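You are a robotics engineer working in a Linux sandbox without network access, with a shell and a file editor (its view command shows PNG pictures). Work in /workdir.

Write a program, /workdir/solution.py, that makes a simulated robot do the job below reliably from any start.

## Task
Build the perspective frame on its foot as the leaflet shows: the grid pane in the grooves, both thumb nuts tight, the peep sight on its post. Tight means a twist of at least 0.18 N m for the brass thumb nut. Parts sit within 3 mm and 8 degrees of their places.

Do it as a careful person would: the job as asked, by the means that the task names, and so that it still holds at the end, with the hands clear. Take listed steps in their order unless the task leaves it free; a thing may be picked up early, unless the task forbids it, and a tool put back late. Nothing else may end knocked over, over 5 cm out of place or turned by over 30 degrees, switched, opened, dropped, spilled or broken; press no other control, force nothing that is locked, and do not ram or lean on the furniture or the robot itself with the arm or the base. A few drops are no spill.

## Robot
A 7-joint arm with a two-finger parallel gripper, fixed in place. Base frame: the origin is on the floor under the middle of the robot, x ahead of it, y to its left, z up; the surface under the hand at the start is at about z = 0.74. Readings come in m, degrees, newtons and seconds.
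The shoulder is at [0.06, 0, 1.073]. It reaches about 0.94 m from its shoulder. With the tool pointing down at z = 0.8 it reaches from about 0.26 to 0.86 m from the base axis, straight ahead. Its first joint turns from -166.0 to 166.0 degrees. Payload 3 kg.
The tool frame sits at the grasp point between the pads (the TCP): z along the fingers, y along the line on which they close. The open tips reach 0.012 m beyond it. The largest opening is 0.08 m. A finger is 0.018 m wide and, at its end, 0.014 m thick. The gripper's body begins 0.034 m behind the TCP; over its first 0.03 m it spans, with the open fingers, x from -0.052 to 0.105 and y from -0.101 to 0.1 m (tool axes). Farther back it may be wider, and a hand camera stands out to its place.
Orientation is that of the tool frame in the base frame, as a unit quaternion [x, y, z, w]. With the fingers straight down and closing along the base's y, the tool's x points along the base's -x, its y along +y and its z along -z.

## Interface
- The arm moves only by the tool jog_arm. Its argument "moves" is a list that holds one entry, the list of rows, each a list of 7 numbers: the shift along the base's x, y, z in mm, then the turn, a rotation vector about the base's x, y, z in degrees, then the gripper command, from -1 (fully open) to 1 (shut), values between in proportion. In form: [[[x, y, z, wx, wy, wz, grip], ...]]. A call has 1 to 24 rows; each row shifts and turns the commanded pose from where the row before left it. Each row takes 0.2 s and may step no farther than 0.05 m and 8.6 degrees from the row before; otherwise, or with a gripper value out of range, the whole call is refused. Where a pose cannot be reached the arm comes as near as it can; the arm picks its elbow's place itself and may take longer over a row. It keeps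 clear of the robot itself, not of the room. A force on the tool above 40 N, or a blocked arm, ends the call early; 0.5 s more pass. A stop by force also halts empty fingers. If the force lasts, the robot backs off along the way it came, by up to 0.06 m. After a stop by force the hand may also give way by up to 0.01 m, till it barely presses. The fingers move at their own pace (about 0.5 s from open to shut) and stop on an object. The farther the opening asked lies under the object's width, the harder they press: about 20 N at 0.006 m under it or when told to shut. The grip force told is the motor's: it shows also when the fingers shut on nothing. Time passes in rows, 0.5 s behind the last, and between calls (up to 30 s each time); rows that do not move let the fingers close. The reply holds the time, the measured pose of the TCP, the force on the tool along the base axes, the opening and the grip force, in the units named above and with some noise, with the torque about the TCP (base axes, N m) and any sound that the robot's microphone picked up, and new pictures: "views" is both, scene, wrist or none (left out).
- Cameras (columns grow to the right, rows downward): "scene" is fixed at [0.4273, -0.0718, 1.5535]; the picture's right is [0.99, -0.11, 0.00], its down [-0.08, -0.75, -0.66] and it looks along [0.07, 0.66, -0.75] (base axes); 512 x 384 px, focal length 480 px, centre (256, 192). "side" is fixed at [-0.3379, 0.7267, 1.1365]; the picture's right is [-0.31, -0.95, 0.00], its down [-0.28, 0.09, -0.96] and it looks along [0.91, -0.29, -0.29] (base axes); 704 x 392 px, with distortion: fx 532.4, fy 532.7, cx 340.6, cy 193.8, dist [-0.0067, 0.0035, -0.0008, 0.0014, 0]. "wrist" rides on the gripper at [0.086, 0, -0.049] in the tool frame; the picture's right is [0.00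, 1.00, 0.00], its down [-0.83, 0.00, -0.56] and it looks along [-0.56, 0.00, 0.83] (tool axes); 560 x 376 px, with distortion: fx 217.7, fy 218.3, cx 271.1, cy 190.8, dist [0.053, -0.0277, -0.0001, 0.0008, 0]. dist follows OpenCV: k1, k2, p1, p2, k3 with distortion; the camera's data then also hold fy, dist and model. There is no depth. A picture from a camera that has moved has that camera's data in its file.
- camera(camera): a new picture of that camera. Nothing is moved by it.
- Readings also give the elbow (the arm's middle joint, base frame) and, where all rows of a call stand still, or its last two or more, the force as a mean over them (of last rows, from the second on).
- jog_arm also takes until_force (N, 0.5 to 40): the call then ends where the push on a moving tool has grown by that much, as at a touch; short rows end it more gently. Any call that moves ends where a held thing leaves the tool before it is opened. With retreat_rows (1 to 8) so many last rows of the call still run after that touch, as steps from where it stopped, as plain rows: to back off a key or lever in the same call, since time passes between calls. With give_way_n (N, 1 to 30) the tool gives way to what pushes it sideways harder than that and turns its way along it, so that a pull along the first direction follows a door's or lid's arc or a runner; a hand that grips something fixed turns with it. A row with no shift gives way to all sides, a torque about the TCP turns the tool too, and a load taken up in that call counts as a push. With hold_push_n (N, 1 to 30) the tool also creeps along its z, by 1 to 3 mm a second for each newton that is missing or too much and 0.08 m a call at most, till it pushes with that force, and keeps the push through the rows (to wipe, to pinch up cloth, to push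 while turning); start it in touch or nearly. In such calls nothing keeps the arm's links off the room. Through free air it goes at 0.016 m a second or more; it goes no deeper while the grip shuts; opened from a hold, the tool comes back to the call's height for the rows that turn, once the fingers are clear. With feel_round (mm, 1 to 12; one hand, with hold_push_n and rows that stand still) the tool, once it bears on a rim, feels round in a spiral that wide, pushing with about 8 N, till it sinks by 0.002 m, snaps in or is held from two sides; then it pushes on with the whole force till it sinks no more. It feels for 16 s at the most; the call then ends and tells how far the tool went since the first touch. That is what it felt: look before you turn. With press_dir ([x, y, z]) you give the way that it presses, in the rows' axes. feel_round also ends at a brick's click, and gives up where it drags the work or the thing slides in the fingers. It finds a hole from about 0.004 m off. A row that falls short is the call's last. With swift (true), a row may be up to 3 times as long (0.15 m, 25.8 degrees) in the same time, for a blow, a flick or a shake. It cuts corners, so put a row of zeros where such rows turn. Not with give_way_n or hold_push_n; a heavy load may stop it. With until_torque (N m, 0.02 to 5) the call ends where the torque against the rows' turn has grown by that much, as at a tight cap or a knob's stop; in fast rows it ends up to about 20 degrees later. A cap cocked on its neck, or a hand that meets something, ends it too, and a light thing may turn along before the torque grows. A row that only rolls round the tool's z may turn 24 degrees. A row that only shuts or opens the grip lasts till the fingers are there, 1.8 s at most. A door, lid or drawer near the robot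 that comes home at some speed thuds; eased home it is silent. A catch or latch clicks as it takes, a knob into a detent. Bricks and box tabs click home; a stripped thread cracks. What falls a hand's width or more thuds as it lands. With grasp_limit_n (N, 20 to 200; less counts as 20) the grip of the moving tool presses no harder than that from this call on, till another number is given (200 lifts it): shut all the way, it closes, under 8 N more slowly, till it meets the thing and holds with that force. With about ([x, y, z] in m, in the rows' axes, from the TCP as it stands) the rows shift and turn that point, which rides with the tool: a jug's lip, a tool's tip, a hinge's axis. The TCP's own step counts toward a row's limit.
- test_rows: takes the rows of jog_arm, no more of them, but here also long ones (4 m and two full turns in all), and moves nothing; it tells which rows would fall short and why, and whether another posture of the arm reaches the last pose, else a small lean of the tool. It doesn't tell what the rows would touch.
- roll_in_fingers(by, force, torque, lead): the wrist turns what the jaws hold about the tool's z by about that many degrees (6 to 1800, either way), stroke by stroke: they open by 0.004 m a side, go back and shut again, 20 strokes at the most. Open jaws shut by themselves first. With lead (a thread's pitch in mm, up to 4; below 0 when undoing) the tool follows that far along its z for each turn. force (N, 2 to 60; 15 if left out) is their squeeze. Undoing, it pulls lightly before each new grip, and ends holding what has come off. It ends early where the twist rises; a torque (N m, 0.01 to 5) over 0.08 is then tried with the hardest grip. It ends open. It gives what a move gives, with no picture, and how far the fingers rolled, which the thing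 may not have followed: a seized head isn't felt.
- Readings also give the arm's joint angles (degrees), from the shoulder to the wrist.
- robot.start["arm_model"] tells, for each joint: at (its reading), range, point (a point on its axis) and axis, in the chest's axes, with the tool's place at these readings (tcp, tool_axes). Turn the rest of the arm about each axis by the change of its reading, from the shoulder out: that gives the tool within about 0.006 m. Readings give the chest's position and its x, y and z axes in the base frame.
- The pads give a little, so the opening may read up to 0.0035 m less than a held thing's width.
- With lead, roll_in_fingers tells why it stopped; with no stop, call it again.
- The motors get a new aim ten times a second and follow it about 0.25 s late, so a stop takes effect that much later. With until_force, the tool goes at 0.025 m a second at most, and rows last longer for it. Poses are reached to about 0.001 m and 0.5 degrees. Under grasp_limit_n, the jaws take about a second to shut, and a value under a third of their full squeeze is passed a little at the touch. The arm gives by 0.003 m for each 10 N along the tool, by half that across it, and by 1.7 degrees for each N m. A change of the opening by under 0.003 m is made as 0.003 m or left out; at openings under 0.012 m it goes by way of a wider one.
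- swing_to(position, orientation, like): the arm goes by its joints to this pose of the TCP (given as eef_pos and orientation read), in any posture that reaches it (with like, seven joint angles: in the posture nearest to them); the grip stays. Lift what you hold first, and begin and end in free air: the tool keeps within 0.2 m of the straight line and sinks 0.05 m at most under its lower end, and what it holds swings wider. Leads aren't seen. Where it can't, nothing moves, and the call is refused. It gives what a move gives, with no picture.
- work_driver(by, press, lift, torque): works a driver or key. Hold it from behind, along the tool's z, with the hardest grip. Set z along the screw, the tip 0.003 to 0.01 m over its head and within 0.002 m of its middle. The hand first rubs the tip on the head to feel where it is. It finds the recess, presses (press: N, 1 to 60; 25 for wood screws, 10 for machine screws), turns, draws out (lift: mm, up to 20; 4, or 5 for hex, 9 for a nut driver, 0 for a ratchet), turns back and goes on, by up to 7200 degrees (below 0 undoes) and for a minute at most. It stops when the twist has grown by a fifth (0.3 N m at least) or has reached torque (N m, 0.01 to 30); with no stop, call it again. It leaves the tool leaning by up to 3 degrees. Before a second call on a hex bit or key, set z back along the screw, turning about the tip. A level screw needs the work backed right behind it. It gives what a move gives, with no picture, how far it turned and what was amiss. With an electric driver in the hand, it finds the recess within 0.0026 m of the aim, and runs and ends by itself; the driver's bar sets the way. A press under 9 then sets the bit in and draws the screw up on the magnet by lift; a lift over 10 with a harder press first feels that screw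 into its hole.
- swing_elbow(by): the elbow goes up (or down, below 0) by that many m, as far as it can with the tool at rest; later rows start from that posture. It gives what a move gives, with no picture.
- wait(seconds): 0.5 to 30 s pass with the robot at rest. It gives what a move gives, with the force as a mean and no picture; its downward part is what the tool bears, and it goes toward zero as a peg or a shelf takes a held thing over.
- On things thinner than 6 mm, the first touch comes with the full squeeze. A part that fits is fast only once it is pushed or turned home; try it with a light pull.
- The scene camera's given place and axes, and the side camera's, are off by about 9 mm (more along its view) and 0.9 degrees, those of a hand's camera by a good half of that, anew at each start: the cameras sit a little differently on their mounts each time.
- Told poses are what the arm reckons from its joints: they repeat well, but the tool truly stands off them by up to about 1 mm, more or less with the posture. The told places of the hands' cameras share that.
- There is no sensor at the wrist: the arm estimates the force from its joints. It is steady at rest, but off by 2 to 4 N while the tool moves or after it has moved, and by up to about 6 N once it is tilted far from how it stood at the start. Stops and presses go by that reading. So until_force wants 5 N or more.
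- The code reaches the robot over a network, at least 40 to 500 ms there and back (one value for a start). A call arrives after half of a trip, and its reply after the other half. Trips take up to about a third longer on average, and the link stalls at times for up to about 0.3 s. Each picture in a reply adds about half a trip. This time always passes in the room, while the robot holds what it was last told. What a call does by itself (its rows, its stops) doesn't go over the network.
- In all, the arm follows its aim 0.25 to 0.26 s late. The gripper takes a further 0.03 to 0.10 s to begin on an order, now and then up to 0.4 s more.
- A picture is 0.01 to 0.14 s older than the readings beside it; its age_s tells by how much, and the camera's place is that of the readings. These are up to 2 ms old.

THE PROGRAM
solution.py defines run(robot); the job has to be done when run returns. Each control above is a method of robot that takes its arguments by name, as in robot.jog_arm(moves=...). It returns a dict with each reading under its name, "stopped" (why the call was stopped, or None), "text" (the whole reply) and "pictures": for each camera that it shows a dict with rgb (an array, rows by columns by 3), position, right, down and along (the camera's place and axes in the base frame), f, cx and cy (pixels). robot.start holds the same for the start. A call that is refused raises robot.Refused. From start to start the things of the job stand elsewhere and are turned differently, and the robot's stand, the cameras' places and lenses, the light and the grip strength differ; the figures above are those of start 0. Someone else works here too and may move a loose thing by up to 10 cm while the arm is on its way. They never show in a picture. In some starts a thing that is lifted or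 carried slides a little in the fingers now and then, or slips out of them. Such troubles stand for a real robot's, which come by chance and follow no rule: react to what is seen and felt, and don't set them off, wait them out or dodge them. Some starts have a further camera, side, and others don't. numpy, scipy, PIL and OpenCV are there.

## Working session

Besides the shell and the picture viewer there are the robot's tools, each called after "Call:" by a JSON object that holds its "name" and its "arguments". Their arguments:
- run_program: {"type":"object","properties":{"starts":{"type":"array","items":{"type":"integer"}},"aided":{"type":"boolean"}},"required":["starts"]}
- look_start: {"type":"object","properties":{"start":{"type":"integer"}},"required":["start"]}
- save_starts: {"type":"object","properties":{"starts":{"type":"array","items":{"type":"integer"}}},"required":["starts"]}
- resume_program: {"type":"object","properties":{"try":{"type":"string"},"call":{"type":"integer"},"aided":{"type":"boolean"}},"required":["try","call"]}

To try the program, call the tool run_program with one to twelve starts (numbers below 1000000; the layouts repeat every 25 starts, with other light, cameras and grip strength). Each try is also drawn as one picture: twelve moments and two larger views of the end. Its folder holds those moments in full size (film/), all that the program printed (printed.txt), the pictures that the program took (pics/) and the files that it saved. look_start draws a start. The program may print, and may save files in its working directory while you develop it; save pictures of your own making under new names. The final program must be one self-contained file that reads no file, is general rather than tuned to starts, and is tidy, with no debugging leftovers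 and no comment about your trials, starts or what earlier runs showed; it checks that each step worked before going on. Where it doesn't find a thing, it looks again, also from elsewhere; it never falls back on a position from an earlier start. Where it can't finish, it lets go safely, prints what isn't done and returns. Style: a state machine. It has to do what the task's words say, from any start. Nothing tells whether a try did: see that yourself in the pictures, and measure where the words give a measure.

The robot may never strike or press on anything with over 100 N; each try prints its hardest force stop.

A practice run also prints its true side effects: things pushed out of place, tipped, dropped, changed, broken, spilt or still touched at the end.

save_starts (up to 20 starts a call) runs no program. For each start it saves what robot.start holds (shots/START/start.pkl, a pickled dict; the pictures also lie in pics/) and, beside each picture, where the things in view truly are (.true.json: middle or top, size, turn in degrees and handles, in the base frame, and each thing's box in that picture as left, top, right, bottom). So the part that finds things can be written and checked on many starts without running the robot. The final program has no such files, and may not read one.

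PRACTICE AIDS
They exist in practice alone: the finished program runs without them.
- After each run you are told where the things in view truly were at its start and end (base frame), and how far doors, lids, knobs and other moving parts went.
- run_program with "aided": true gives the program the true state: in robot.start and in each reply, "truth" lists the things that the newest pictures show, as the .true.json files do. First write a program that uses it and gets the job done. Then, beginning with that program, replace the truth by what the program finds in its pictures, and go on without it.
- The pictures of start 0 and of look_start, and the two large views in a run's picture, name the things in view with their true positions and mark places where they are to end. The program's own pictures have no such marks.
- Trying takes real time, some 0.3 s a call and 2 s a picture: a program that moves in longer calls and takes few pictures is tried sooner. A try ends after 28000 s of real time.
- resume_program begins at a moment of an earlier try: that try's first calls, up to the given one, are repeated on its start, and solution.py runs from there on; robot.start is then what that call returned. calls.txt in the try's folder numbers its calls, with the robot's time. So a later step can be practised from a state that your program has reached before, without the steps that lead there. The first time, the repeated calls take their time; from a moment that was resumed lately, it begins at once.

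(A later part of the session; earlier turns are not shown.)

```bash
cd /workdir; ls; wc -l src/*.py; cat build.sh; cat dbg.py
```

```text
build.sh
cal.pkl
cal0.pkl
colours.pkl
dbg.py
dims.pkl
dims_old.pkl
e1.py
ed.py
explore_head.py
fix1.py
fix2.py
fix3.py
geo0.py
harness.py
harness2.py
harness3.py
lay.py
mkresume.py
o1.txt
o2.txt
off.py
oracle.pkl
oracle_old.pkl
ov.py
pics
res.sh
runs
rv.py
sh.sh
shots
snapload.py
solution.py
src
src_bak_0940
src_bak_1100
src_bak_2030
src_bak_2100
src_bak_2140
src_bak_2240
src_v1
start0
survey.py
t1.py
t10.py
t11.py
t12.py
t13.py
t14.py
t15.py
t16.py
t17.py
t18.py
t19.py
t2.py
t20.py
t21.py
t22.py
t23.py
t3.py
t30.pkl
t30.py
t31.py
t32.py
t33.py
t34.py
t35.py
t36.py
t37.py
t38.pkl
t38.py
t39.py
t4.py
t40.py
t40b.py
t5.py
t6.py
t7.py
t8.py
t9.py
test_head.py
truth.py
v
vw.py
x1.py
x2.py
   247 src/a_geometry.py
   227 src/b_models.py
   471 src/c_vision.py
   166 src/d_arm.py
   418 src/e_plan.py
   726 src/f_job.py
  2255 total
#!/bin/bash
cd /workdir
cat src/a_geometry.py dbg.py src/[b-z]_*.py > solution.py && python -c "import solution"
import pickle, time, sys, os
np.set_printoptions(precision=2, suppress=True, linewidth=220)
class DEBUG:
    B = np.eye(4); log = []; verbose = True; out = None; calls = 0; pics = 0; last = {}; fits = []; curves = []
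    @classmethod
    def say(c, *a):
        if c.out is None: c.out = open('debug.txt', 'w')
        print(*a, file=c.out, flush=True)
    @classmethod
    def reply(c, arm):
        c.calls += 1
        if c.calls > 520: c.save(); raise SystemExit
        if not c.verbose: return
        l = arm.reply; o = inverse(c.B) @ arm.pose; R = c.B[:3, :3].T
        skip = ('time_s','eef_pos','orientation','ft_force','ft_torque','opening','grip_force','joint angles','elbow','chest position','chest axes',"joints allow a turn about the tool's z of",'mean force','stops so far','truth')
        extra = [x[:200] for x in l['text'].split('\n') if x.split(':')[0] not in skip and not x.startswith(('picture','wrist','scene','side'))]
        c.say('   .%d t%.0f' % (c.calls - 1, l['time_s']), (o[:3, 3] * 1000).round(1), 'F', (R @ arm.force).round(1), 'T', R @ arm.torque, 'op %.1f %.0f' % (l['opening'] * 1000, l['grip_force']), 'q', arm.joints.round().astype(int), (l['stopped'] or '')[:90], extra or '')
    @classmethod
    def step(c, s): return '[%.2f %.2f %.2f | %.2f %.2f %.2f]' % (*(s[:3] * 1000), *np.degrees(s[3:]))
    @classmethod
    def where(c, T, kind=None):
        T = inverse(c.B) @ T; p = T[:3, 3] if kind is None else carry(T, kind.shape.middle)
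        return '(%.1f,%.1f,%.1f) z%s x%.0f' % (*(p * 1000), T[:3, 2].round(2), np.degrees(np.arctan2(T[1, 0], T[0, 0])))
    @classmethod
    def state(c, job, state):
        c.say('==', state.__name__, job.seat and job.seat.name, 'call', c.calls - 1, 'real %.0f' % (time.time() - c.born))
        ix = lambda l, v: l.index(v) if v in l else None
        d = {k: v for k, v in vars(job).items() if isinstance(v, (np.ndarray, float, int, type(None), str))}
        c.snaps[c.calls - 1, state.__name__] = dict(fields=d, seat=ix(job.seats, job.seat), part=ix(job.bench.parts, job.part), board=job.bench.board, foot=job.bench.foot, parts=[(p.place, ix(job.seats, p.seat)) for p in job.bench.parts], aim=job.arm.aim, squeeze=job.arm.squeeze, state=state.__name__, call=c.calls - 1)
        pickle.dump(c.snaps, open('snaps.pkl', 'wb'))
        if c.stop and c.stop(job, state): c.save(); raise SystemExit
    snaps = {}; snap = None; stop = None; born = time.time()
    @classmethod
    def late(c):
        late = time.time() - c.born > 2600
        if late: c.say('LATE')
        return late
    @classmethod
    def setback(c, e):
        import traceback
        c.say('SETBACK', e, traceback.format_exc() if isinstance(e, ValueError) else '')
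    @classmethod
    def resume(c, job):
        if c.snap is None: return None
        import base64
        s = pickle.loads(base64.b64decode(c.snap)); vars(job).update(s['fields']); b = job.bench
        b.board, b.foot = s['board'], s['foot']; c.B = b.board; c.calls = s['call'] + 1
        for p, (T, k) in zip(b.parts, s['parts']): p.place, p.seat = T, None if k is None else job.seats[k]
        job.seat = None if s['seat'] is None else job.seats[s['seat']]; job.part = None if s['part'] is None else b.parts[s['part']]
        job.arm.aim, job.arm.squeeze = s['aim'], s['squeeze']
        return getattr(job, s['state'])
    @classmethod
    def err(c, job, tag):
        h = job.height(); e = offset(job.aim(h) @ inverse(job.twin @ job.hold), job.arm.pose @ inverse(job.hold) @ inverse(job.twin))
        c.say('  %-8s' % tag, c.step(e), 'h %.1f (%.1f) lean %.1f t %.0f F' % (h * 1000, (h - job.seat.depth) * 1000, angle_between((job.aim(h) @ inverse(job.twin @ job.hold))[:3, 2], Z), job.arm.reply['time_s']), (c.B[:3, :3].T @ job.arm.force).round(1), job.arm.stopped[17:50])
    @classmethod
    def picture(c, job):
        r = job.arm.reply; c.pics += 1
        c.log.append(dict(call=c.calls - 1, reply={k: r[k] for k in ('pictures', 'eef_pos', 'orientation', 'opening', 'truth') if k in r}, mount=job.mount, hold=job.hold, seat=job.seat and job.seat.name, board=job.bench.board, foot=job.bench.foot, pale=job.pale, parts=[(p.kind.name, p.place, bool(p.seat)) for p in job.bench.parts], fits=[]))
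        if job.pale is not None:
            for t in r.get('truth', []):
                p = carry(inverse(c.B), np.array(t['centre'])) * 1000; old = c.last.setdefault(t['name'], [])
                if 'board' not in t['name'] and all(np.linalg.norm(p - q) > 1.6 for q in old):
                    old.append(p); c.say('      truth', t['name'], p.round(1), 'yaw %.0f tilt %d' % ((t['yaw'] + 225) % 360 - 180, t['tilt']))
    @classmethod
    def fit(c, picture, things):
        names = {k.shape: k.name for k in (SILL, RAIL, STILE, PANE, NUT, POST, SIGHT)}
        if c.log: c.log[-1]['fits'] += [(names.get(s, 'foot'), T) for s, T in things]
    @classmethod
    def save(c):
        pickle.dump(c.log, open('log.pkl', 'wb'))
```

```bash
cd /workdir; cat src/f_job.py
```

```text
# --------------------------------------------------------------------------------------
# The job, as a state machine. Each state does one thing, checks it, and names the next state
# --------------------------------------------------------------------------------------
OVERVIEW = [(-110, -70, 250, 10, 0), (-250, -110, 250, 90, 12), (-130, -40, 250, 175, 0), (0, -70, 240, 235, 18),
            (70, -40, 240, 180, 12), (280, -100, 240, 165, 0), (230, -120, 240, 90, 15), (0, -130, 240, 90, -18),
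            (130, -90, 240, 10, 0)]
RINGS = [(1, 0, 0), (1.5, -70, 20), (1.25, 40, -25), (0.7, -130, 0)]
HUNCH, FAINT, FOUND, SURE = 0.25, 0.38, 0.48, 0.58
STEPS, TRIES, PICKS, FAULTS, ROLLS = 320, 8, 12, 4, 16
TWIST, LEAST_TWIST = 0.25, 0.22
ENTRY = 14 * MM
SEATED = 2 * MM
NUT_GRIP = 16.5 * MM
LOOSE_GRIP = 13 * MM
HOLD_DOUBT = np.r_[np.array([0.18, 0.3, 0.34]) * MM, np.radians([0.3, 0.4, 0.1])]
SLIDE = np.r_[np.array([2, 0, 2]) * MM, np.radians([0.5, 4, 0.2])]
SUPPORT = operator.attrgetter("support")


class Setback(Exception):
    """A step did not go as it should."""


class NoWay(Setback):
    """The hand cannot get there."""


class Part:
    """place is None while the part is in the hand or not found. merit tells how well the pictures bear the place out.

    steepest is the greatest slant of the hand with which it may be seated, misses are where pinching it failed.
    """

    def __init__(self, kind):
        self.kind = kind
        self.place = self.seat = None
        self.pictures, self.merit, self.confirmed = [], 0.0, False
        self.steepest, self.misses = 90.0, []


class Bench:
    """Where everything is believed to be."""

    def __init__(self):
        self.board = self.foot = None
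        self.parts = [Part(kind) for kind in (PANE, SILL, RAIL, STILE, STILE, POST, NUT, NUT, SIGHT)]

    def things(self, without=None):
        things = [(BOARD, self.board), (FOOT, self.foot), (ROOM, self.board)]
        return things + [(part.kind.shape, part.place) for part in self.parts if part is not without and part.place is not None]

    def move_foot(self, foot):
        for part in self.parts:
            if part.seat:
                part.place = foot @ inverse(self.foot) @ part.place
        self.foot = foot


def apart(shape, first, second):
    """How far any corner of the shape moves from one place to the other."""
    return np.linalg.norm(carry(first, shape.hull) - carry(second, shape.hull), axis=1).max()


class Job:
    """hold is the tool's pose in the axes of the part that it holds, grasp the same as it was first felt or seen."""

    def __init__(self, robot):
        self.robot = robot
        self.mishaps = (Setback, robot.Refused, ValueError, cv2.error)
        self.arm = Arm(robot)
        self.bench = Bench()
        self.seats = leaflet_steps()
        self.mount, self.scene_camera, self.pale = CAMERA_MOUNT, None, None
        self.seat = self.part = self.origin = None
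        self.hold = self.grasp = self.width = self.doubt = None
        self.twin = self.lean = self.release = None
        self.furthest = self.tries = self.picks = self.faults = self.rounds = 0
        self.trouble = "it took too many steps"

    def run(self):
        state = self.survey
        state = DEBUG.resume(self) or state  # DEBUG
        for _ in range(STEPS):
            DEBUG.state(self, state)  # DEBUG
            try:
                state = state()
            except self.mishaps as setback:
                DEBUG.setback(setback)  # DEBUG
                self.trouble, self.tries, state = str(setback), self.tries + 1, self.recover
            if state is None or self.tries >= TRIES:
                break
            if DEBUG.late(): break  # DEBUG
        self.finish()

    # ---- moving ----
    def planner(self, part=None):
        planner = Planner(self.arm.linkage, self.bench, part, self.seat)
        if self.hold is not None:
            planner.slack = SLACKS[-1]
        return planner

    def check_hold(self):
        arm = self.arm
        if self.hold is None or (abs(arm.opening - self.width) < 1.5 * MM and "left the tool" not in arm.stopped):
            return
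        arm.rest(3)
        self.width, self.faults = arm.opening, FAULTS
        if arm.opening > 1.5 * MM:
            raise Setback(f"the {self.part.kind.name} turned in the fingers")
        self.hold = None
        raise Setback(f"the {self.part.kind.name} slipped out of the fingers")

    def count_pick(self):
        self.picks += 1
        if self.picks > PICKS:
            raise Setback(f"{self.seat.name} does not go into place")

    def expect(self, arrived):
        why = self.arm.stopped
        self.check_hold()
        if not arrived:
            raise Setback(f"the hand was stopped: {why}")

    def travel(self, goal, opening=None):
        """Takes the hand, and what it holds, to the goal over everything in the way. An empty hand arrives with the opening."""
        arm = self.arm
        if opening is not None and opening < arm.opening - 1 * MM:
            arm.grip(opening)
        load = np.zeros((0, 3)) if self.hold is None else carry(inverse(self.hold), self.part.kind.skin)
        way, over = offset(arm.pose, goal), None
        if np.linalg.norm(way[:3]) > 12 * MM or np.linalg.norm(way[3:]) > 0.1:
            start = arm.aim
            route = self.planner().route(start, arm.joints, goal, round(arm.opening, 3), load)
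            if route is None:
                raise NoWay("there is no free way for the hand")
            top, over, *postures = route
            if top is not start:
                self.expect(arm.move(top))
            self.expect(arm.swing(over, *postures))
        if over is not goal:
            self.expect(arm.move(goal) if self.hold is None else arm.move(goal, until_force=14))
        if opening is not None and opening > arm.opening + 1 * MM:
            arm.grip(opening)

    def set_down(self, tool, opening):
        """Lowers the held part until it bears on something or the tool is at this pose, and lets it go."""
        self.travel(shift(z=APPROACH) @ tool)
        for way, force in ((8 * MM, 9), (0, 6)):
            if not self.arm.move(shift(z=way) @ tool, until_force=force):
                break
        self.check_hold()
        self.let_go(opening)

    def let_go(self, opening):
        self.hold = None
        self.arm.grip(opening)
        self.expect(self.arm.move(pose(withdrawal(self.arm.pose) * APPROACH) @ self.arm.aim))

    def aim(self, height, aside=(0, 0)):
        """The tool pose that puts the held part this high over its seat, leaning no more than the arm's reach calls for."""
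        def leaning(lean):
            return self.bench.foot @ shift(*aside) @ self.seat.course(height, lean) @ self.twin @ self.hold

        stretches = self.arm.linkage.solve(np.array([leaning(self.lean), leaning(0)]))[1]
        return leaning(np.interp(FULL_STRETCH - 0.8 * MM, stretches, [self.lean, 0]))

    def height(self):
        return (self.arm.pose - self.aim(0))[2, 3]

    def astray(self):
        """How far the hand stands beside the part's course, along the foot's axes."""
        return np.abs((self.arm.pose - self.aim(self.height()))[:3, 3] @ self.bench.foot[:3, :2])

    def lower(self, bottom=-4 * MM):
        """Lowers the part along its course, slowly where it may meet something. True if it met nothing."""
        top, slow = self.height(), self.seat.depth - ENTRY
        heights = np.r_[np.arange(top, slow, -2 * MM), np.arange(min(top, slow), 6 * MM, -5 * MM),
                        np.arange(min(top, slow, 6 * MM), bottom, -2 * MM)][1:]
        heights = np.r_[heights[heights > bottom], bottom]
        free = all(self.arm.follow([self.aim(height) for height in stretch], until_force=force)
                   for stretch, force in ((heights[heights >= slow], 5), (heights[heights < slow], 8)))
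        self.check_hold()
        DEBUG.err(self, 'lowered')  # DEBUG
        return free

    def wiggle(self, sink=3 * MM):
        """Works the part to and fro over the spot that it is aimed at, while it sinks a little."""
        heights = self.height() - np.linspace(0.8 * MM, sink, 23)
        way = [self.aim(height, 1.7 * MM * math.sin(row * np.pi / 2) * turn(Z, 23 * row)[:2, 0]) for row, height in enumerate(heights)]
        self.expect(self.arm.follow(way))
        DEBUG.err(self, 'wiggled')  # DEBUG

    def feel(self):
        self.arm.rest(3, hold_push_n=self.seat.press, feel_round=2, press_dir=[0, 0, -1])
        DEBUG.err(self, 'felt')  # DEBUG

    # ---- looking ----
    def look(self):
        self.arm.rest(views="wrist")
        picture = Picture(self.arm.reply["pictures"]["wrist"], self.arm, self.mount)
        DEBUG.picture(self)  # DEBUG
        self.check_hold()
        return picture

    def look_from_afar(self):
        DEBUG.calls += 1  # DEBUG
        return Picture(self.robot.camera(camera="scene")["pictures"]["scene"])

    def look_from(self, tools):
        pictures = []
        for tool in tools:
            with contextlib.suppress(NoWay):
                self.travel(tool, FULL_OPENING)
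                pictures.append(self.look())
        if len(pictures) < 2:
            raise Setback("the camera cannot get a good view")
        return pictures

    def look_round(self):
        """Pictures of all sides from high over where the hand stands."""
        arm, pictures = self.arm, []
        over = shift(*arm.pose[:2, 3], TABLE_HEIGHT + 0.42)
        self.expect(arm.move(pose(over[:3, 3], arm.pose[:3, :3]), until_force=15))
        for heading in range(0, 360, 90):
            tool = over @ turn(Z, heading) @ POINTING_DOWN
            joints, strain = arm.linkage.posture(tool)
            if np.isfinite(strain[0]):
                self.expect(arm.swing(tool, arm.joints, joints[0]))
                pictures.append(self.look())
        return pictures

    def overview(self, rise):
        """Pictures of the whole bench; from other places each time that it has been looked over in vain."""
        wider, back, twist = RINGS[self.rounds % len(RINGS)]
        self.rounds += 1
        planner = self.planner()
        views = [self.bench.board @ spot(x * wider, y + back, z + rise, heading + twist) @ turn(Y, pitch) @ POINTING_DOWN
                 for x, y, z, heading, pitch in OVERVIEW]
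        return self.look_from([view[0] for view in map(planner.within_reach, views) if view])

    def recognise(self, part, pictures, bar=SURE):
        """Whether the pictures surely show the part where it was, in a free holder or on its course into the seat.

        Its place is kept if it has more merit than the bar.
        """
        bench, kind, seat = self.bench, part.kind, self.seat
        things = bench.things(part)
        taken = np.array([place[:3, 3] for _, place in things])
        guesses = [bench.board @ holder for holder in HOLDERS.get(kind, ())]
        guesses = [guess for guess in guesses if np.linalg.norm(taken - guess[:3, 3], axis=1).min() > 0.02]
        if part.place is not None:
            guesses.append(part.place)
        if part is self.part:
            guesses += [bench.foot @ seat.course(height) @ turn(Y, cocked) for height in np.arange(0, seat.depth, 4 * MM)
                        for cocked in ((0, 2, -2, 4, -4) if kind in (SILL, RAIL) else (0,))]
            guesses += pane_places(pictures) if kind is PANE else []
        best = Search(pictures, kind, self.pale, things, bench.board).expected(guesses)
        DEBUG.say('  guess', kind.name, best and ('%.2f %.2f' % (best.merit, best.support), DEBUG.where(best.place, kind)))  # DEBUG
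        part.pictures, part.merit = pictures, best.merit if best else 0.0
        part.place = best.place if part.merit > bar else None
        return part.merit > SURE

    def search(self, part, pictures, bar):
        """Whether the pictures show the part anywhere, with at least this merit."""
        fit = Search(pictures, part.kind, self.pale, self.bench.things(part), self.bench.board).best() if part.kind is not PANE else None
        DEBUG.say('  search', part.kind.name, fit and ('%.2f' % fit.merit, DEBUG.where(fit.place, part.kind)))  # DEBUG
        if fit and part.place is not None:
            bar = part.merit + 0.2 * ramp(np.linalg.norm(carry(fit.place - part.place, part.kind.shape.middle)), 0, 0.06)
        if fit and fit.merit > bar:
            part.place, part.merit = fit.place, fit.merit
        return part.place is not None

    def locate(self, pictures):
        """Finds all loose parts anew: first those that are where they are expected, then the others, longest first."""
        loose = sorted((part for part in self.bench.parts if not part.seat), key=lambda part: part is self.part)
        missing = [part for part in loose if not self.recognise(part, pictures)]
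        for part in self.bench.parts:
            part.confirmed = False
            if part in missing and not self.search(part, pictures, HUNCH if part is self.part else FOUND):
                self.recognise(part, pictures, HUNCH)

    def measure_hold(self, picture, suspect=False):
        """Finds in the picture just how the part sits in the fingers. False if it has slid; a suspect needs less proof."""
        kind, tool, things = self.part.kind, picture.tool, self.bench.things()

        def fitted(slip):
            return Fit([picture], kind.shape, tool @ slip @ inverse(self.grasp), self.doubt + SLIDE, things, (6, 4, 3, 2, 1.5, 1.5), tool)

        steady = slid = Fit([picture], kind.close_up, tool @ inverse(self.grasp), self.doubt, things, (3, 2, 1.5, 1.5), tool)
        if kind is not PANE:
            slid = fitted(np.eye(4))
            if slid.support < 0.55:
                other = max((fitted(shift(x * MM, 0, z * MM) @ turn(Y, pitch)) for x, z in ((0, 0), (4, 0), (-4, 0), (0, 4), (0, 8))
                             for pitch in (0, 5, -5, 11, -11, 18, -18, 27, -27)), key=SUPPORT)
                DEBUG.say('  other %.2f' % other.support, DEBUG.step(offset(tool, other.place @ self.grasp)))  # DEBUG
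                slid = other if other.support > slid.support + 0.15 else slid
        proof = max(0.4, steady.support + (0.06 if suspect else 0.2))
        moved = slid.support > proof and apart(kind.shape, slid.place, steady.place) > 1.2 * MM
        DEBUG.say('  hold %.2f' % steady.support, DEBUG.step(offset(tool, steady.place @ self.grasp)), 'slid %.2f' % slid.support, DEBUG.step(offset(tool, slid.place @ self.grasp)), 'SLID' * bool(moved))  # DEBUG
        self.hold = inverse((slid if moved else steady).place) @ tool
        DEBUG.fit(picture, [(kind.shape, tool @ inverse(self.hold))])  # DEBUG
        if moved:
            self.grasp, self.faults = self.hold, self.faults + 1
        elif steady.support < 0.3 and kind.colour == "wood":
            self.faults = FAULTS
        return not moved and self.faults < FAULTS

    def pane_has_slid(self):
        """Whether the scene camera, which sees the held pane from the side, shows it elsewhere than it should be."""
< truncated lines 312-447 >
...es square in the fingers.

        With the far edge pressed onto whatever bears it, the fingers can be loosened to take a deeper hold.
        """
        arm, part, planner = self.arm, self.part, self.planner(self.part)
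        pinching = planner.pinching(part.place)
        if pinching is None:
            return self.drag
        way, hold, opening = pinching
        DEBUG.say('  pinching', DEBUG.where(way[0]), 'rise %.0f' % ((way[-1] - way[0])[2, 3] * 1000), 'hold', hold[:3, 3] * 1000, slant(hold), opening)  # DEBUG
        part.misses.append(way[0, :3, 3])
        self.travel(pose(withdrawal(way[0]) * APPROACH) @ way[0], opening)
        picture = self.look()
        fit = Fit([picture], PANE.shape, part.place, spread(0.7, 0.7, 0.3, 0.5), self.bench.things(part))
        DEBUG.say('  refit %.2f' % fit.support, DEBUG.step(offset(part.place, fit.place)))  # DEBUG
        DEBUG.fit(picture, [(PANE.shape, fit.place)])  # DEBUG
        way = fit.place @ inverse(part.place) @ way
        self.expect(arm.move(pose(withdrawal(way[0]) * 25 * MM) @ way[0]))
        self.expect(arm.move(way[0], until_force=8))
        arm.grip(0)
        DEBUG.say('  opening %.1f' % (arm.opening * 1000))  # DEBUG
        arm.follow(way[1:-1], until_force=25)
        self.look()  # DEBUG
        deeper = (way[-1] - way[-2])[:3, 3]
        shallow = min(np.linalg.norm(deeper), arm.opening) > 1 * MM
        if shallow and not arm.move(pose(unit(deeper) * 25 * MM) @ arm.aim, 2 * MM, until_force=8):
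            arm.grip(LOOSE_GRIP)
            arm.move(pose(deeper) @ arm.aim, 5 * MM)
        arm.grip(0)
        self.look()  # DEBUG
        self.origin, part.place, part.confirmed = part.place, None, False
        if abs(arm.opening - PANE_SIZE[1] * MM) > 2 * MM:
            self.let_go(opening)
            raise Setback("the fingers missed the grid pane")
        self.hold = self.grasp = hold
        self.width, self.doubt, part.misses = arm.opening, HOLD_DOUBT, []
        self.expect(arm.move(shift(z=max(APPROACH, planner.lift(arm.aim @ inverse(hold)))) @ arm.aim, until_force=20))
        return self.regrip

    def drag(self):
        """Presses the fingertips on a pane that lies flat, and slides it until an edge overhangs."""
        arm, part = self.arm, self.part
        dragging = self.planner(part).dragging(part.place)
        if dragging is None:
            part.merit = 0.0
            raise Setback("there is no way to grasp the grid pane")
        tool, slide = dragging
        DEBUG.say('  dragging', DEBUG.where(tool), DEBUG.where(slide @ tool))  # DEBUG
        self.travel(shift(z=APPROACH) @ tool, 20 * MM)
        self.expect(arm.move(shift(z=8 * MM) @ tool, until_force=8))
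        arm.move(shift(z=-6 * MM) @ tool, 2 * MM, until_force=6)
        arm.move(slide @ arm.aim, 4 * MM, hold_push_n=8)
        self.expect(arm.move(shift(z=APPROACH) @ arm.pose))
        part.place = slide @ part.place
        return self.find

    def refit(self, picture):
        """Brings the part's place up to date with a picture from just above it. False if it seems to be gone."""
        part, kind, things = self.part, self.part.kind, self.bench.things(self.part)
        flat = angle_between(kind.levelled(part.place)[:3, 2], part.place[:3, 2]) < 1.5
        guess = kind.levelled(part.place) if flat else part.place
        fit = Fit([picture] + part.pictures, kind.shape, guess, spread(1, 0.5, 0.02 if flat else 1, 2), things, (3, 2, 1.5, 1.5))
        close = Fit([picture], kind.close_up, fit.place, spread(0.7, 0.3, 0.02 if flat else 0.5, 1), things, (5, 4, 3, 2, 1.5, 1.5))
        DEBUG.say('  refit %.2f %.2f' % (fit.support, close.support), DEBUG.step(offset(part.place, fit.place)), DEBUG.step(offset(fit.place, close.place)))  # DEBUG
        DEBUG.fit(picture, [(kind.shape, close.place)])  # DEBUG
        part.place = close.place if close.support > 0.5 else fit.place
        return close.support > 0.35 or part.confirmed

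    def examine(self):
        """Sees how the part is held. If that is unclear, or has done no good, the part is to be grasped anew."""
        if self.part.kind is PANE:
            self.hold = self.grasp = min((twin @ self.grasp for twin in PANE.twins), key=lambda hold: np.abs(hold - PANE_HOLD).sum())
            self.doubt = HOLD_DOUBT
            return self.regrip if self.faults else self.carry
        if self.part.kind is not SIGHT:
            self.measure_hold(self.look(), self.faults > 0)
        return self.park if self.faults >= FAULTS else self.carry

    def carry(self):
        """Takes the held part to just over its seat, or to a parking place if it can't be seated like this."""
        seating = self.planner(self.part).seating(self.hold, self.width, self.arm.joints)
        if seating is None:
            return self.regrip if self.part.kind is PANE else self.park
        self.twin, self.lean, self.release = seating
        DEBUG.say('  seating', self.lean, self.release, DEBUG.where(self.aim(0)))  # DEBUG
        try:
            self.travel(self.aim(self.seat.depth + HOVER))
        except NoWay:
            self.part.steepest = max(35, slant(self.aim(0)) - 8)
            raise
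        picture = self.look()
        steady = self.measure_hold(picture)
        self.measure_foot(picture)
        if not steady:
            return self.park if self.faults >= FAULTS else self.carry
        if self.part.kind is PANE:
            return self.regrip if self.pane_has_slid() else self.slot
        return self.insert

    def park(self):
        """Sets the part down where it can be grasped in a better way."""
        parking = self.planner(self.part).parking(self.hold, self.width)
        _, place, tool, opening = parking or (0, self.origin, self.origin @ self.hold, self.width + 7 * MM)
        DEBUG.say('  parking', parking is not None, DEBUG.where(tool), DEBUG.where(place, self.part.kind))  # DEBUG
        self.set_down(tool, opening)
        self.part.place = place
        return self.find

    def regrip(self):
        """Stands the pane on its edge and slides the loosened fingers to its middle, where the camera looks down one end."""
        arm = self.arm
        self.count_pick()
        place = self.planner(self.part).standing(self.hold)
        if place is None:
            raise Setback("there is no place to stand the grid pane")
        DEBUG.say('  standing', DEBUG.where(place), DEBUG.where(place @ self.hold))  # DEBUG
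        self.travel(shift(z=30 * MM) @ place @ self.hold)
        if arm.move(shift(z=10 * MM) @ place @ self.hold, until_force=9):
            arm.move(shift(z=-20 * MM) @ place @ self.hold, 2 * MM, until_force=6)
        self.check_hold()
        arm.grip(LOOSE_GRIP)
        arrived = arm.move(place @ PANE_HOLD, 12 * MM)
        arm.grip(0)
        self.hold = nudge(PANE_HOLD, offset(place @ PANE_HOLD, arm.pose) * [1, 0, 1, 0, 1, 0])
        self.width, self.doubt, self.faults = PANE_SIZE[1] * MM, HOLD_DOUBT * [1, 1, 1, 1, 0.1, 1], 0
        self.expect(arrived)
        picture = self.look()
        along = pane_shift(picture, picture.tool @ inverse(self.hold))
        DEBUG.say('  along %.2f' % (along * 1000))  # DEBUG
        self.hold = self.grasp = shift(x=-along) @ self.hold
        DEBUG.fit(picture, [(PANE.shape, picture.tool @ inverse(self.hold))])  # DEBUG
        self.expect(arm.move(shift(z=30 * MM) @ arm.aim))
        return self.carry

    def insert(self):
        self.expect(self.arm.move(self.aim(self.seat.depth + 5 * MM), until_force=10))
        DEBUG.err(self, 'over')  # DEBUG
        return self.tighten if self.part.kind is NUT else self.press

    def press(self):
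        """Works the part down its course until it is home.

        A bar would cock in the fingers if one end caught under a rod's thin tip, so it is always worked past there.
        """
        seat, remedies = self.seat, [self.wiggle, self.wiggle, self.feel]
        shoulder = seat.depth - ROD_TIP
        if seat.guide and self.height() > shoulder + 3 * MM and self.lower(shoulder + 1.5 * MM):
            self.wiggle(self.height() - shoulder + 2 * MM)
            self.wiggle(2 * MM)
        self.lower()
        fruitless, lowest = 0, self.height()
        while self.height() > SEATED:
            cocked = seat.guide and not self.measure_hold(self.look(), True)
            if cocked or fruitless == len(remedies):
                self.faults += FAULTS // 2
                raise Setback(f"{seat.name} does not go in")
            remedies[fruitless]()
            self.lower()
            fruitless += 1
            if self.height() < lowest - 6 * MM:
                fruitless, lowest = 0, self.height()
        self.let_go(self.release)
        return self.inspect

    def slot(self):
        """Feeds the pane into one groove and then the other, each corner shaking across its groove as it sinks."""
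        arm, seat = self.arm, self.seat
        end = math.copysign(1, self.hold[0, 3] + 20 * MM)

        def tipped(height, inward, raised, aside=0.0, askew=0.0):
            corner = spot(end * PANE_SIZE[0] / 2, 0, 0, 90 - end * 90)
            tip = corner @ spot(-inward, aside, 0, askew) @ turn(Y, raised) @ inverse(corner)
            return self.aim(seat.depth + height * MM) @ inverse(self.hold) @ tip @ self.hold

        def shaking(rows):
            return zip(np.linspace(0, 1, rows), np.sin(np.linspace(0, rows * np.pi / 3, rows)))

        self.faults += 1
        self.expect(arm.move(tipped(4, 3, 2.5)))
        DEBUG.err(self, 'over')  # DEBUG
        self.expect(arm.follow([tipped(1.5 - 5.5 * part, 3, 2.5, 1.6 * side) for part, side in shaking(24)]))
        DEBUG.err(self, 'first')  # DEBUG
        self.expect(arm.move(tipped(-4, -1.4, 2.5), 1.5 * MM))
        DEBUG.err(self, 'pushed')  # DEBUG
        self.expect(arm.follow([tipped(-4, -1.4, 2 - 2 * part, 0, 0.8 * side) for part, side in shaking(48)]))
        DEBUG.err(self, 'second')  # DEBUG
        arm.follow([self.aim(seat.depth - sunk * MM) for sunk in range(5, 16)], until_force=7 + 1.5 * self.lean)
        DEBUG.err(self, 'entered')  # DEBUG
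        top = np.inf
        while 8 * MM < self.height() < min(top - 3 * MM, seat.depth - seat.entry) and self.astray()[0] < 2.5 * MM:
            top = self.height()
            self.lower()
        if self.height() > 8 * MM:
            raise Setback("the grid pane does not go into its grooves")
        self.let_go(self.release)
        return self.inspect

    def tighten(self):
        """Sets the nut on its rod and turns it until it bears on the rail and the twist has risen.

        Once the nut is on its thread, the fingers take it as deep as they can without sweeping over the rail.
        """
        arm = self.arm
        self.lower()
        height = self.height()
        self.hold = pose(NUT_GRIP * Z, self.hold[:3, :3])
        seated, self.hold, twists, slips = self.aim(0)[:3, 3], None, 0, 0
        for number in range(ROLLS):
            if (number or height < 5 * MM) and np.linalg.norm(seated + height * Z - arm.pose[:3, 3]) > 1 * MM:
                arm.grip(self.release)
                arm.move(pose(seated + height * Z, arm.aim[:3, :3]), until_force=8)
            torque = TWIST if slips < 2 else LEAST_TWIST
            arm.read(self.robot.roll_in_fingers(by=200 if twists else 480, force=15, torque=torque, lead=1))
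            DEBUG.say('  rolled', [x[:90] for x in arm.reply["text"].split(chr(10)) if x.startswith(('fingers', 'strokes', 'stopped', 'sound'))], 'off', (DEBUG.B[:3, :3].T @ (arm.pose[:3, 3] - seated) * 1000).round(1), 'op %.1f' % (arm.opening * 1000))  # DEBUG
            twists = twists + 1 if "rose to the torque" in arm.stopped else 0
            slips += "strokes slip" in arm.stopped
            if twists == 2 or arm.opening < self.width - 4 * MM:
                break
            height = max(0, height - arm.reply["fingers rolled"] / 360 * MM)
        self.let_go(self.release)
        if twists < 2:
            raise Setback(f"{self.seat.name} does not get tight")
        return self.inspect

    def inspect(self):
        """Checks in a picture that the part is in its seat."""
        part, bench = self.part, self.bench
        picture = self.look()
        self.measure_foot(picture)
        place = bench.foot @ self.seat.place @ self.twin
        fit = Fit([picture], part.kind.close_up, place, spread(1, 1, 1, 10 if part.kind is NUT else 2), bench.things())
        DEBUG.say('  inspect %.2f %.0f' % (fit.support, fit.amount), DEBUG.step(offset(place, fit.place)))  # DEBUG
        DEBUG.fit(picture, [(part.kind.shape, fit.place)])  # DEBUG
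        part.place = fit.place
        if fit.support < 0.45 or not self.seat.holds(inverse(bench.foot) @ fit.place):
            return self.find
        part.seat = self.seat
        return self.choose

    def recover(self):
        """Backs the hand off. A part that is well into its seat is let go there, not drawn out again."""
        arm, seat = self.arm, self.seat
        if self.hold is not None and self.lean is not None and -ENTRY < self.height() < seat.depth and self.astray().max() < 15 * MM:
            height, pane = self.height(), self.part.kind is PANE
            well_in = height < seat.depth - seat.entry and (self.astray() < [2.5 * MM if pane else 5 * MM, 6 * MM]).all()
            if well_in and not (pane and self.pane_has_slid()):
                self.part.place = self.bench.foot @ seat.course(height) @ self.twin
                self.let_go(self.release)
                return self.find
            arm.follow([self.aim(step) for step in np.arange(height + 3 * MM, seat.depth + HOVER, 4 * MM)], until_force=15)
        rise = 30 * MM
        if self.hold is not None:
            self.faults += 1
            rise = max(rise, self.planner(self.part).lift(arm.pose @ inverse(self.hold)))
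        arm.move(shift(z=rise) @ arm.pose, until_force=15)
        self.check_hold()
        return self.examine if self.hold is not None else self.review if self.part else self.survey

    def finish(self):
        """Sets down what the hand still holds, clears the hand away, and tells what is left undone."""
        arm = self.arm
        for step in (self.recover, self.park):
            with contextlib.suppress(*self.mishaps):
                if self.hold is not None:
                    step()
        with contextlib.suppress(*self.mishaps):
            if self.hold is not None:
                arm.move(shift(z=-0.3) @ arm.pose, until_force=8)
                arm.grip(self.width + 12 * MM)
            arm.move(shift(z=80 * MM) @ arm.pose, until_force=15)
        undone = [seat.name for seat in self.seats if seat not in [part.seat for part in self.bench.parts]]
        print(f"Stopped because {self.trouble}. Not done: {', '.join(undone)}." if undone else "The frame is built.")


def run(robot):
    job = Job(robot)
    try:  # DEBUG
        job.run()  # DEBUG
    finally:  # DEBUG
        DEBUG.save()  # DEBUG
```

```bash
cd /workdir; sed -n 308,450p src/f_job.py
```

```text
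        return not moved and self.faults < FAULTS

    def pane_has_slid(self):
        """Whether the scene camera, which sees the held pane from the side, shows it elsewhere than it should be."""
        if self.scene_camera is None or self.picks > PICKS // 2:
            return False
        tool, things = self.arm.pose, self.bench.things()
        picture = self.look_from_afar()
        picture.camera, picture.screens = self.scene_camera, [(PALM, tool), (finger_shape(0.004, 1.5), tool)]
        steady = Fit([picture], PANE.shape, tool @ inverse(self.hold), HOLD_DOUBT * 4, things, (2, 1.5, 1.5), tool)
        slid = max((Fit([picture], PANE.shape, tool @ shift(z=z * MM) @ turn(Y, pitch) @ inverse(self.hold), HOLD_DOUBT + SLIDE, things, frame=tool)
                    for z in (0, 6, 12) for pitch in (0, 4, -4, 8, -8, 12, -12, 17, -17, 23, -23)), key=SUPPORT)
        DEBUG.say('  scene steady %.2f best %.2f n%.0f' % (steady.support, slid.support, slid.amount), DEBUG.step(offset(tool, slid.place @ self.hold)))  # DEBUG
        return slid.amount > 25 and slid.support > steady.support + 0.1 and apart(PANE.shape, slid.place, tool @ inverse(self.hold)) > 6 * MM

    def measure_foot(self, picture):
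        bench = self.bench
        screens = [thing for thing in bench.things() if thing[0] is not FOOT]
        if self.hold is not None:
            screens.append((self.part.kind.shape, picture.tool @ inverse(self.hold)))
        fit = Fit([picture], FOOT, bench.foot, spread(0.6, 0.3, 0.05, 0.1), screens, (3, 2, 1.5, 1.5), picture.tool)
        DEBUG.say('  foot %.2f %.0f' % (fit.support, fit.amount), DEBUG.step(offset(bench.foot @ self.seat.place, fit.place @ self.seat.place)))  # DEBUG
        DEBUG.fit(picture, [(FOOT, fit.place)])  # DEBUG
        if fit.support > 0.5:
            bench.move_foot(fit.place)

    # ---- states ----
    def survey(self):
        """Finds the board from afar, then the foot and the parts from above."""
        arm, bench = self.arm, self.bench
        scene = self.look_from_afar()
        rough = find_board([scene], arm.linkage.shoulder)
        if rough is None or self.tries % 2:
            rough = find_board([scene, *self.look_round()], arm.linkage.shoulder)
        if rough is None:
            raise Setback("the parts board is nowhere to be seen")
        bench.board = bench.foot = rough
        pictures = self.overview(0)
        closer = find_board(pictures, arm.linkage.shoulder)
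        self.mount, bench.board, bench.foot, support = calibrate(pictures, rough if closer is None else closer)
        if support < 0.6:
            raise Setback("the board and the foot are not clear to see")
        DEBUG.B = bench.board  # DEBUG
        DEBUG.say('calibration %.2f' % support, DEBUG.step(offset(CAMERA_MOUNT, self.mount)))  # DEBUG
        self.pale = pale_wood(pictures, bench.foot)
        self.locate(pictures)
        self.scene_camera = align(scene, bench.things(), bench.board @ inverse(rough) @ scene.camera)
        DEBUG.say('scene', self.scene_camera is not None)  # DEBUG
        self.rounds = 0
        return self.choose

    def review(self):
        """Looks the bench over again, since a part that fell or was moved may have disturbed others."""
        pictures = self.overview(50)
        for part in self.bench.parts:
            if part.kind is POST:
                part.seat = None
        self.locate(pictures)
        if self.part.place is None:
            raise Setback(f"the {self.part.kind.name} is nowhere to be seen")
        self.part.merit = 0.0
        return self.choose

    def choose(self):
        """Takes up the first step of the leaflet that is not done, with the part that is nearest to it."""
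        bench = self.bench
        seat = next((seat for seat in self.seats if seat not in [part.seat for part in bench.parts]), None)
        if seat is None:
            return None
        if self.seats.index(seat) > self.furthest:
            self.furthest = self.seats.index(seat)
            self.tries = self.picks = self.rounds = 0
        if seat is not self.seat:
            target = (bench.foot @ seat.place)[:3, 3]
            self.lean = None
            self.seat, self.part = seat, min((part for part in bench.parts if part.kind is seat.kind and not part.seat),
                                             key=lambda part: np.inf if part.place is None else np.linalg.norm(part.place[:3, 3] - target))
        part = self.part
        if part.place is None:
            return self.review
        if part.merit < SURE:
            return self.find
        if part.kind is not NUT and seat.holds(inverse(bench.foot) @ part.place):
            part.seat = seat
            return self.choose
        return self.pick

    def find(self):
        """Looks for the part from close by where it is believed to be."""
        part, before = self.part, self.part.place
        pictures = self.look_from(self.planner().viewpoints(carry(before, part.kind.shape.middle), 3))
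        if not self.recognise(part, pictures, FAINT) and not self.search(part, pictures, FOUND):
            raise Setback(f"the {part.kind.name} is not where it seemed to be")
        if part.merit > SURE or np.linalg.norm(carry(part.place - before, part.kind.shape.middle)) < 0.04:
            part.merit, part.confirmed, self.rounds = 1.0, True, 0
        return self.choose

    def pick(self):
        """Grasps the part. One that is already on its way into the seat is not lifted."""
        arm, bench, part, seat = self.arm, self.bench, self.part, self.seat
        kind, planner = part.kind, self.planner(part)
        self.count_pick()
        on_course = seat.holds(inverse(bench.foot) @ part.place, 4 * MM, seat.depth - 0.5 * MM)
        fallen = kind is PANE and not on_course and abs(part.place[2, 2]) < 0.998
        picking = None if fallen else planner.picking(part.place, not on_course and kind is not PANE)
        if picking is None:
            if kind is PANE:
                return self.pinch
            part.merit = 0.0
            raise Setback(f"there is no way to grasp the {kind.name}")
        effort, number, tool, opening = picking
        grasp, square, width = inverse(part.place) @ tool, grasps_of(kind).poses[number], grasps_of(kind).widths[number]
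        DEBUG.say('  picking %.1f' % effort, DEBUG.where(tool), 'grasp', grasp[:3, 3] * 1000, width, opening, 'on course' * bool(on_course))  # DEBUG
        back = pose(withdrawal(tool) * APPROACH)
        self.travel(back @ tool, opening)
        if not self.refit(self.look()):
            return self.find
        tool = part.place @ grasp
        self.expect(arm.move(pose(withdrawal(tool) * 25 * MM) @ tool))
        self.expect(arm.move(tool, until_force=10))
        arm.grip(0)
        DEBUG.say('  opening %.1f' % (arm.opening * 1000))  # DEBUG
        askew = abs(offset(square, grasp)[3])
        if not max(1.5 * MM, width - 4 * MM) < arm.opening < width + 4 * MM + askew * 20 * MM:
            self.let_go(opening)
            raise Setback(f"the fingers missed the {kind.name}")
        self.hold = self.grasp = nudge(grasp if on_course else square, offset(tool, arm.pose) * [1, 0, 1, 0, 1, 0])
        self.doubt = HOLD_DOUBT + [0, 0, 0, askew, 0, 0]
        self.width = min(arm.opening, width + 0.5 * MM) if askew > 0.1 else arm.opening
        self.faults, self.release = 0, opening
        self.origin, part.place, part.confirmed = part.place, None, False
        if on_course:
            self.twin = min(kind.twins, key=lambda twin: apart(kind.shape, bench.foot @ seat.place @ twin, self.origin))
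            self.lean = 0.0
            return self.tighten if kind is NUT else self.press
        self.expect(arm.move(shift(z=max(APPROACH, planner.lift(self.origin))) @ arm.aim, until_force=20))
        return self.examine

    def pinch(self):
        """Gets hold of a fallen pane: pinches an edge, and raises it about the far edge until it lies square in the fingers.

        With the far edge pressed onto whatever bears it, the fingers can be loosened to take a deeper hold.
        """
```

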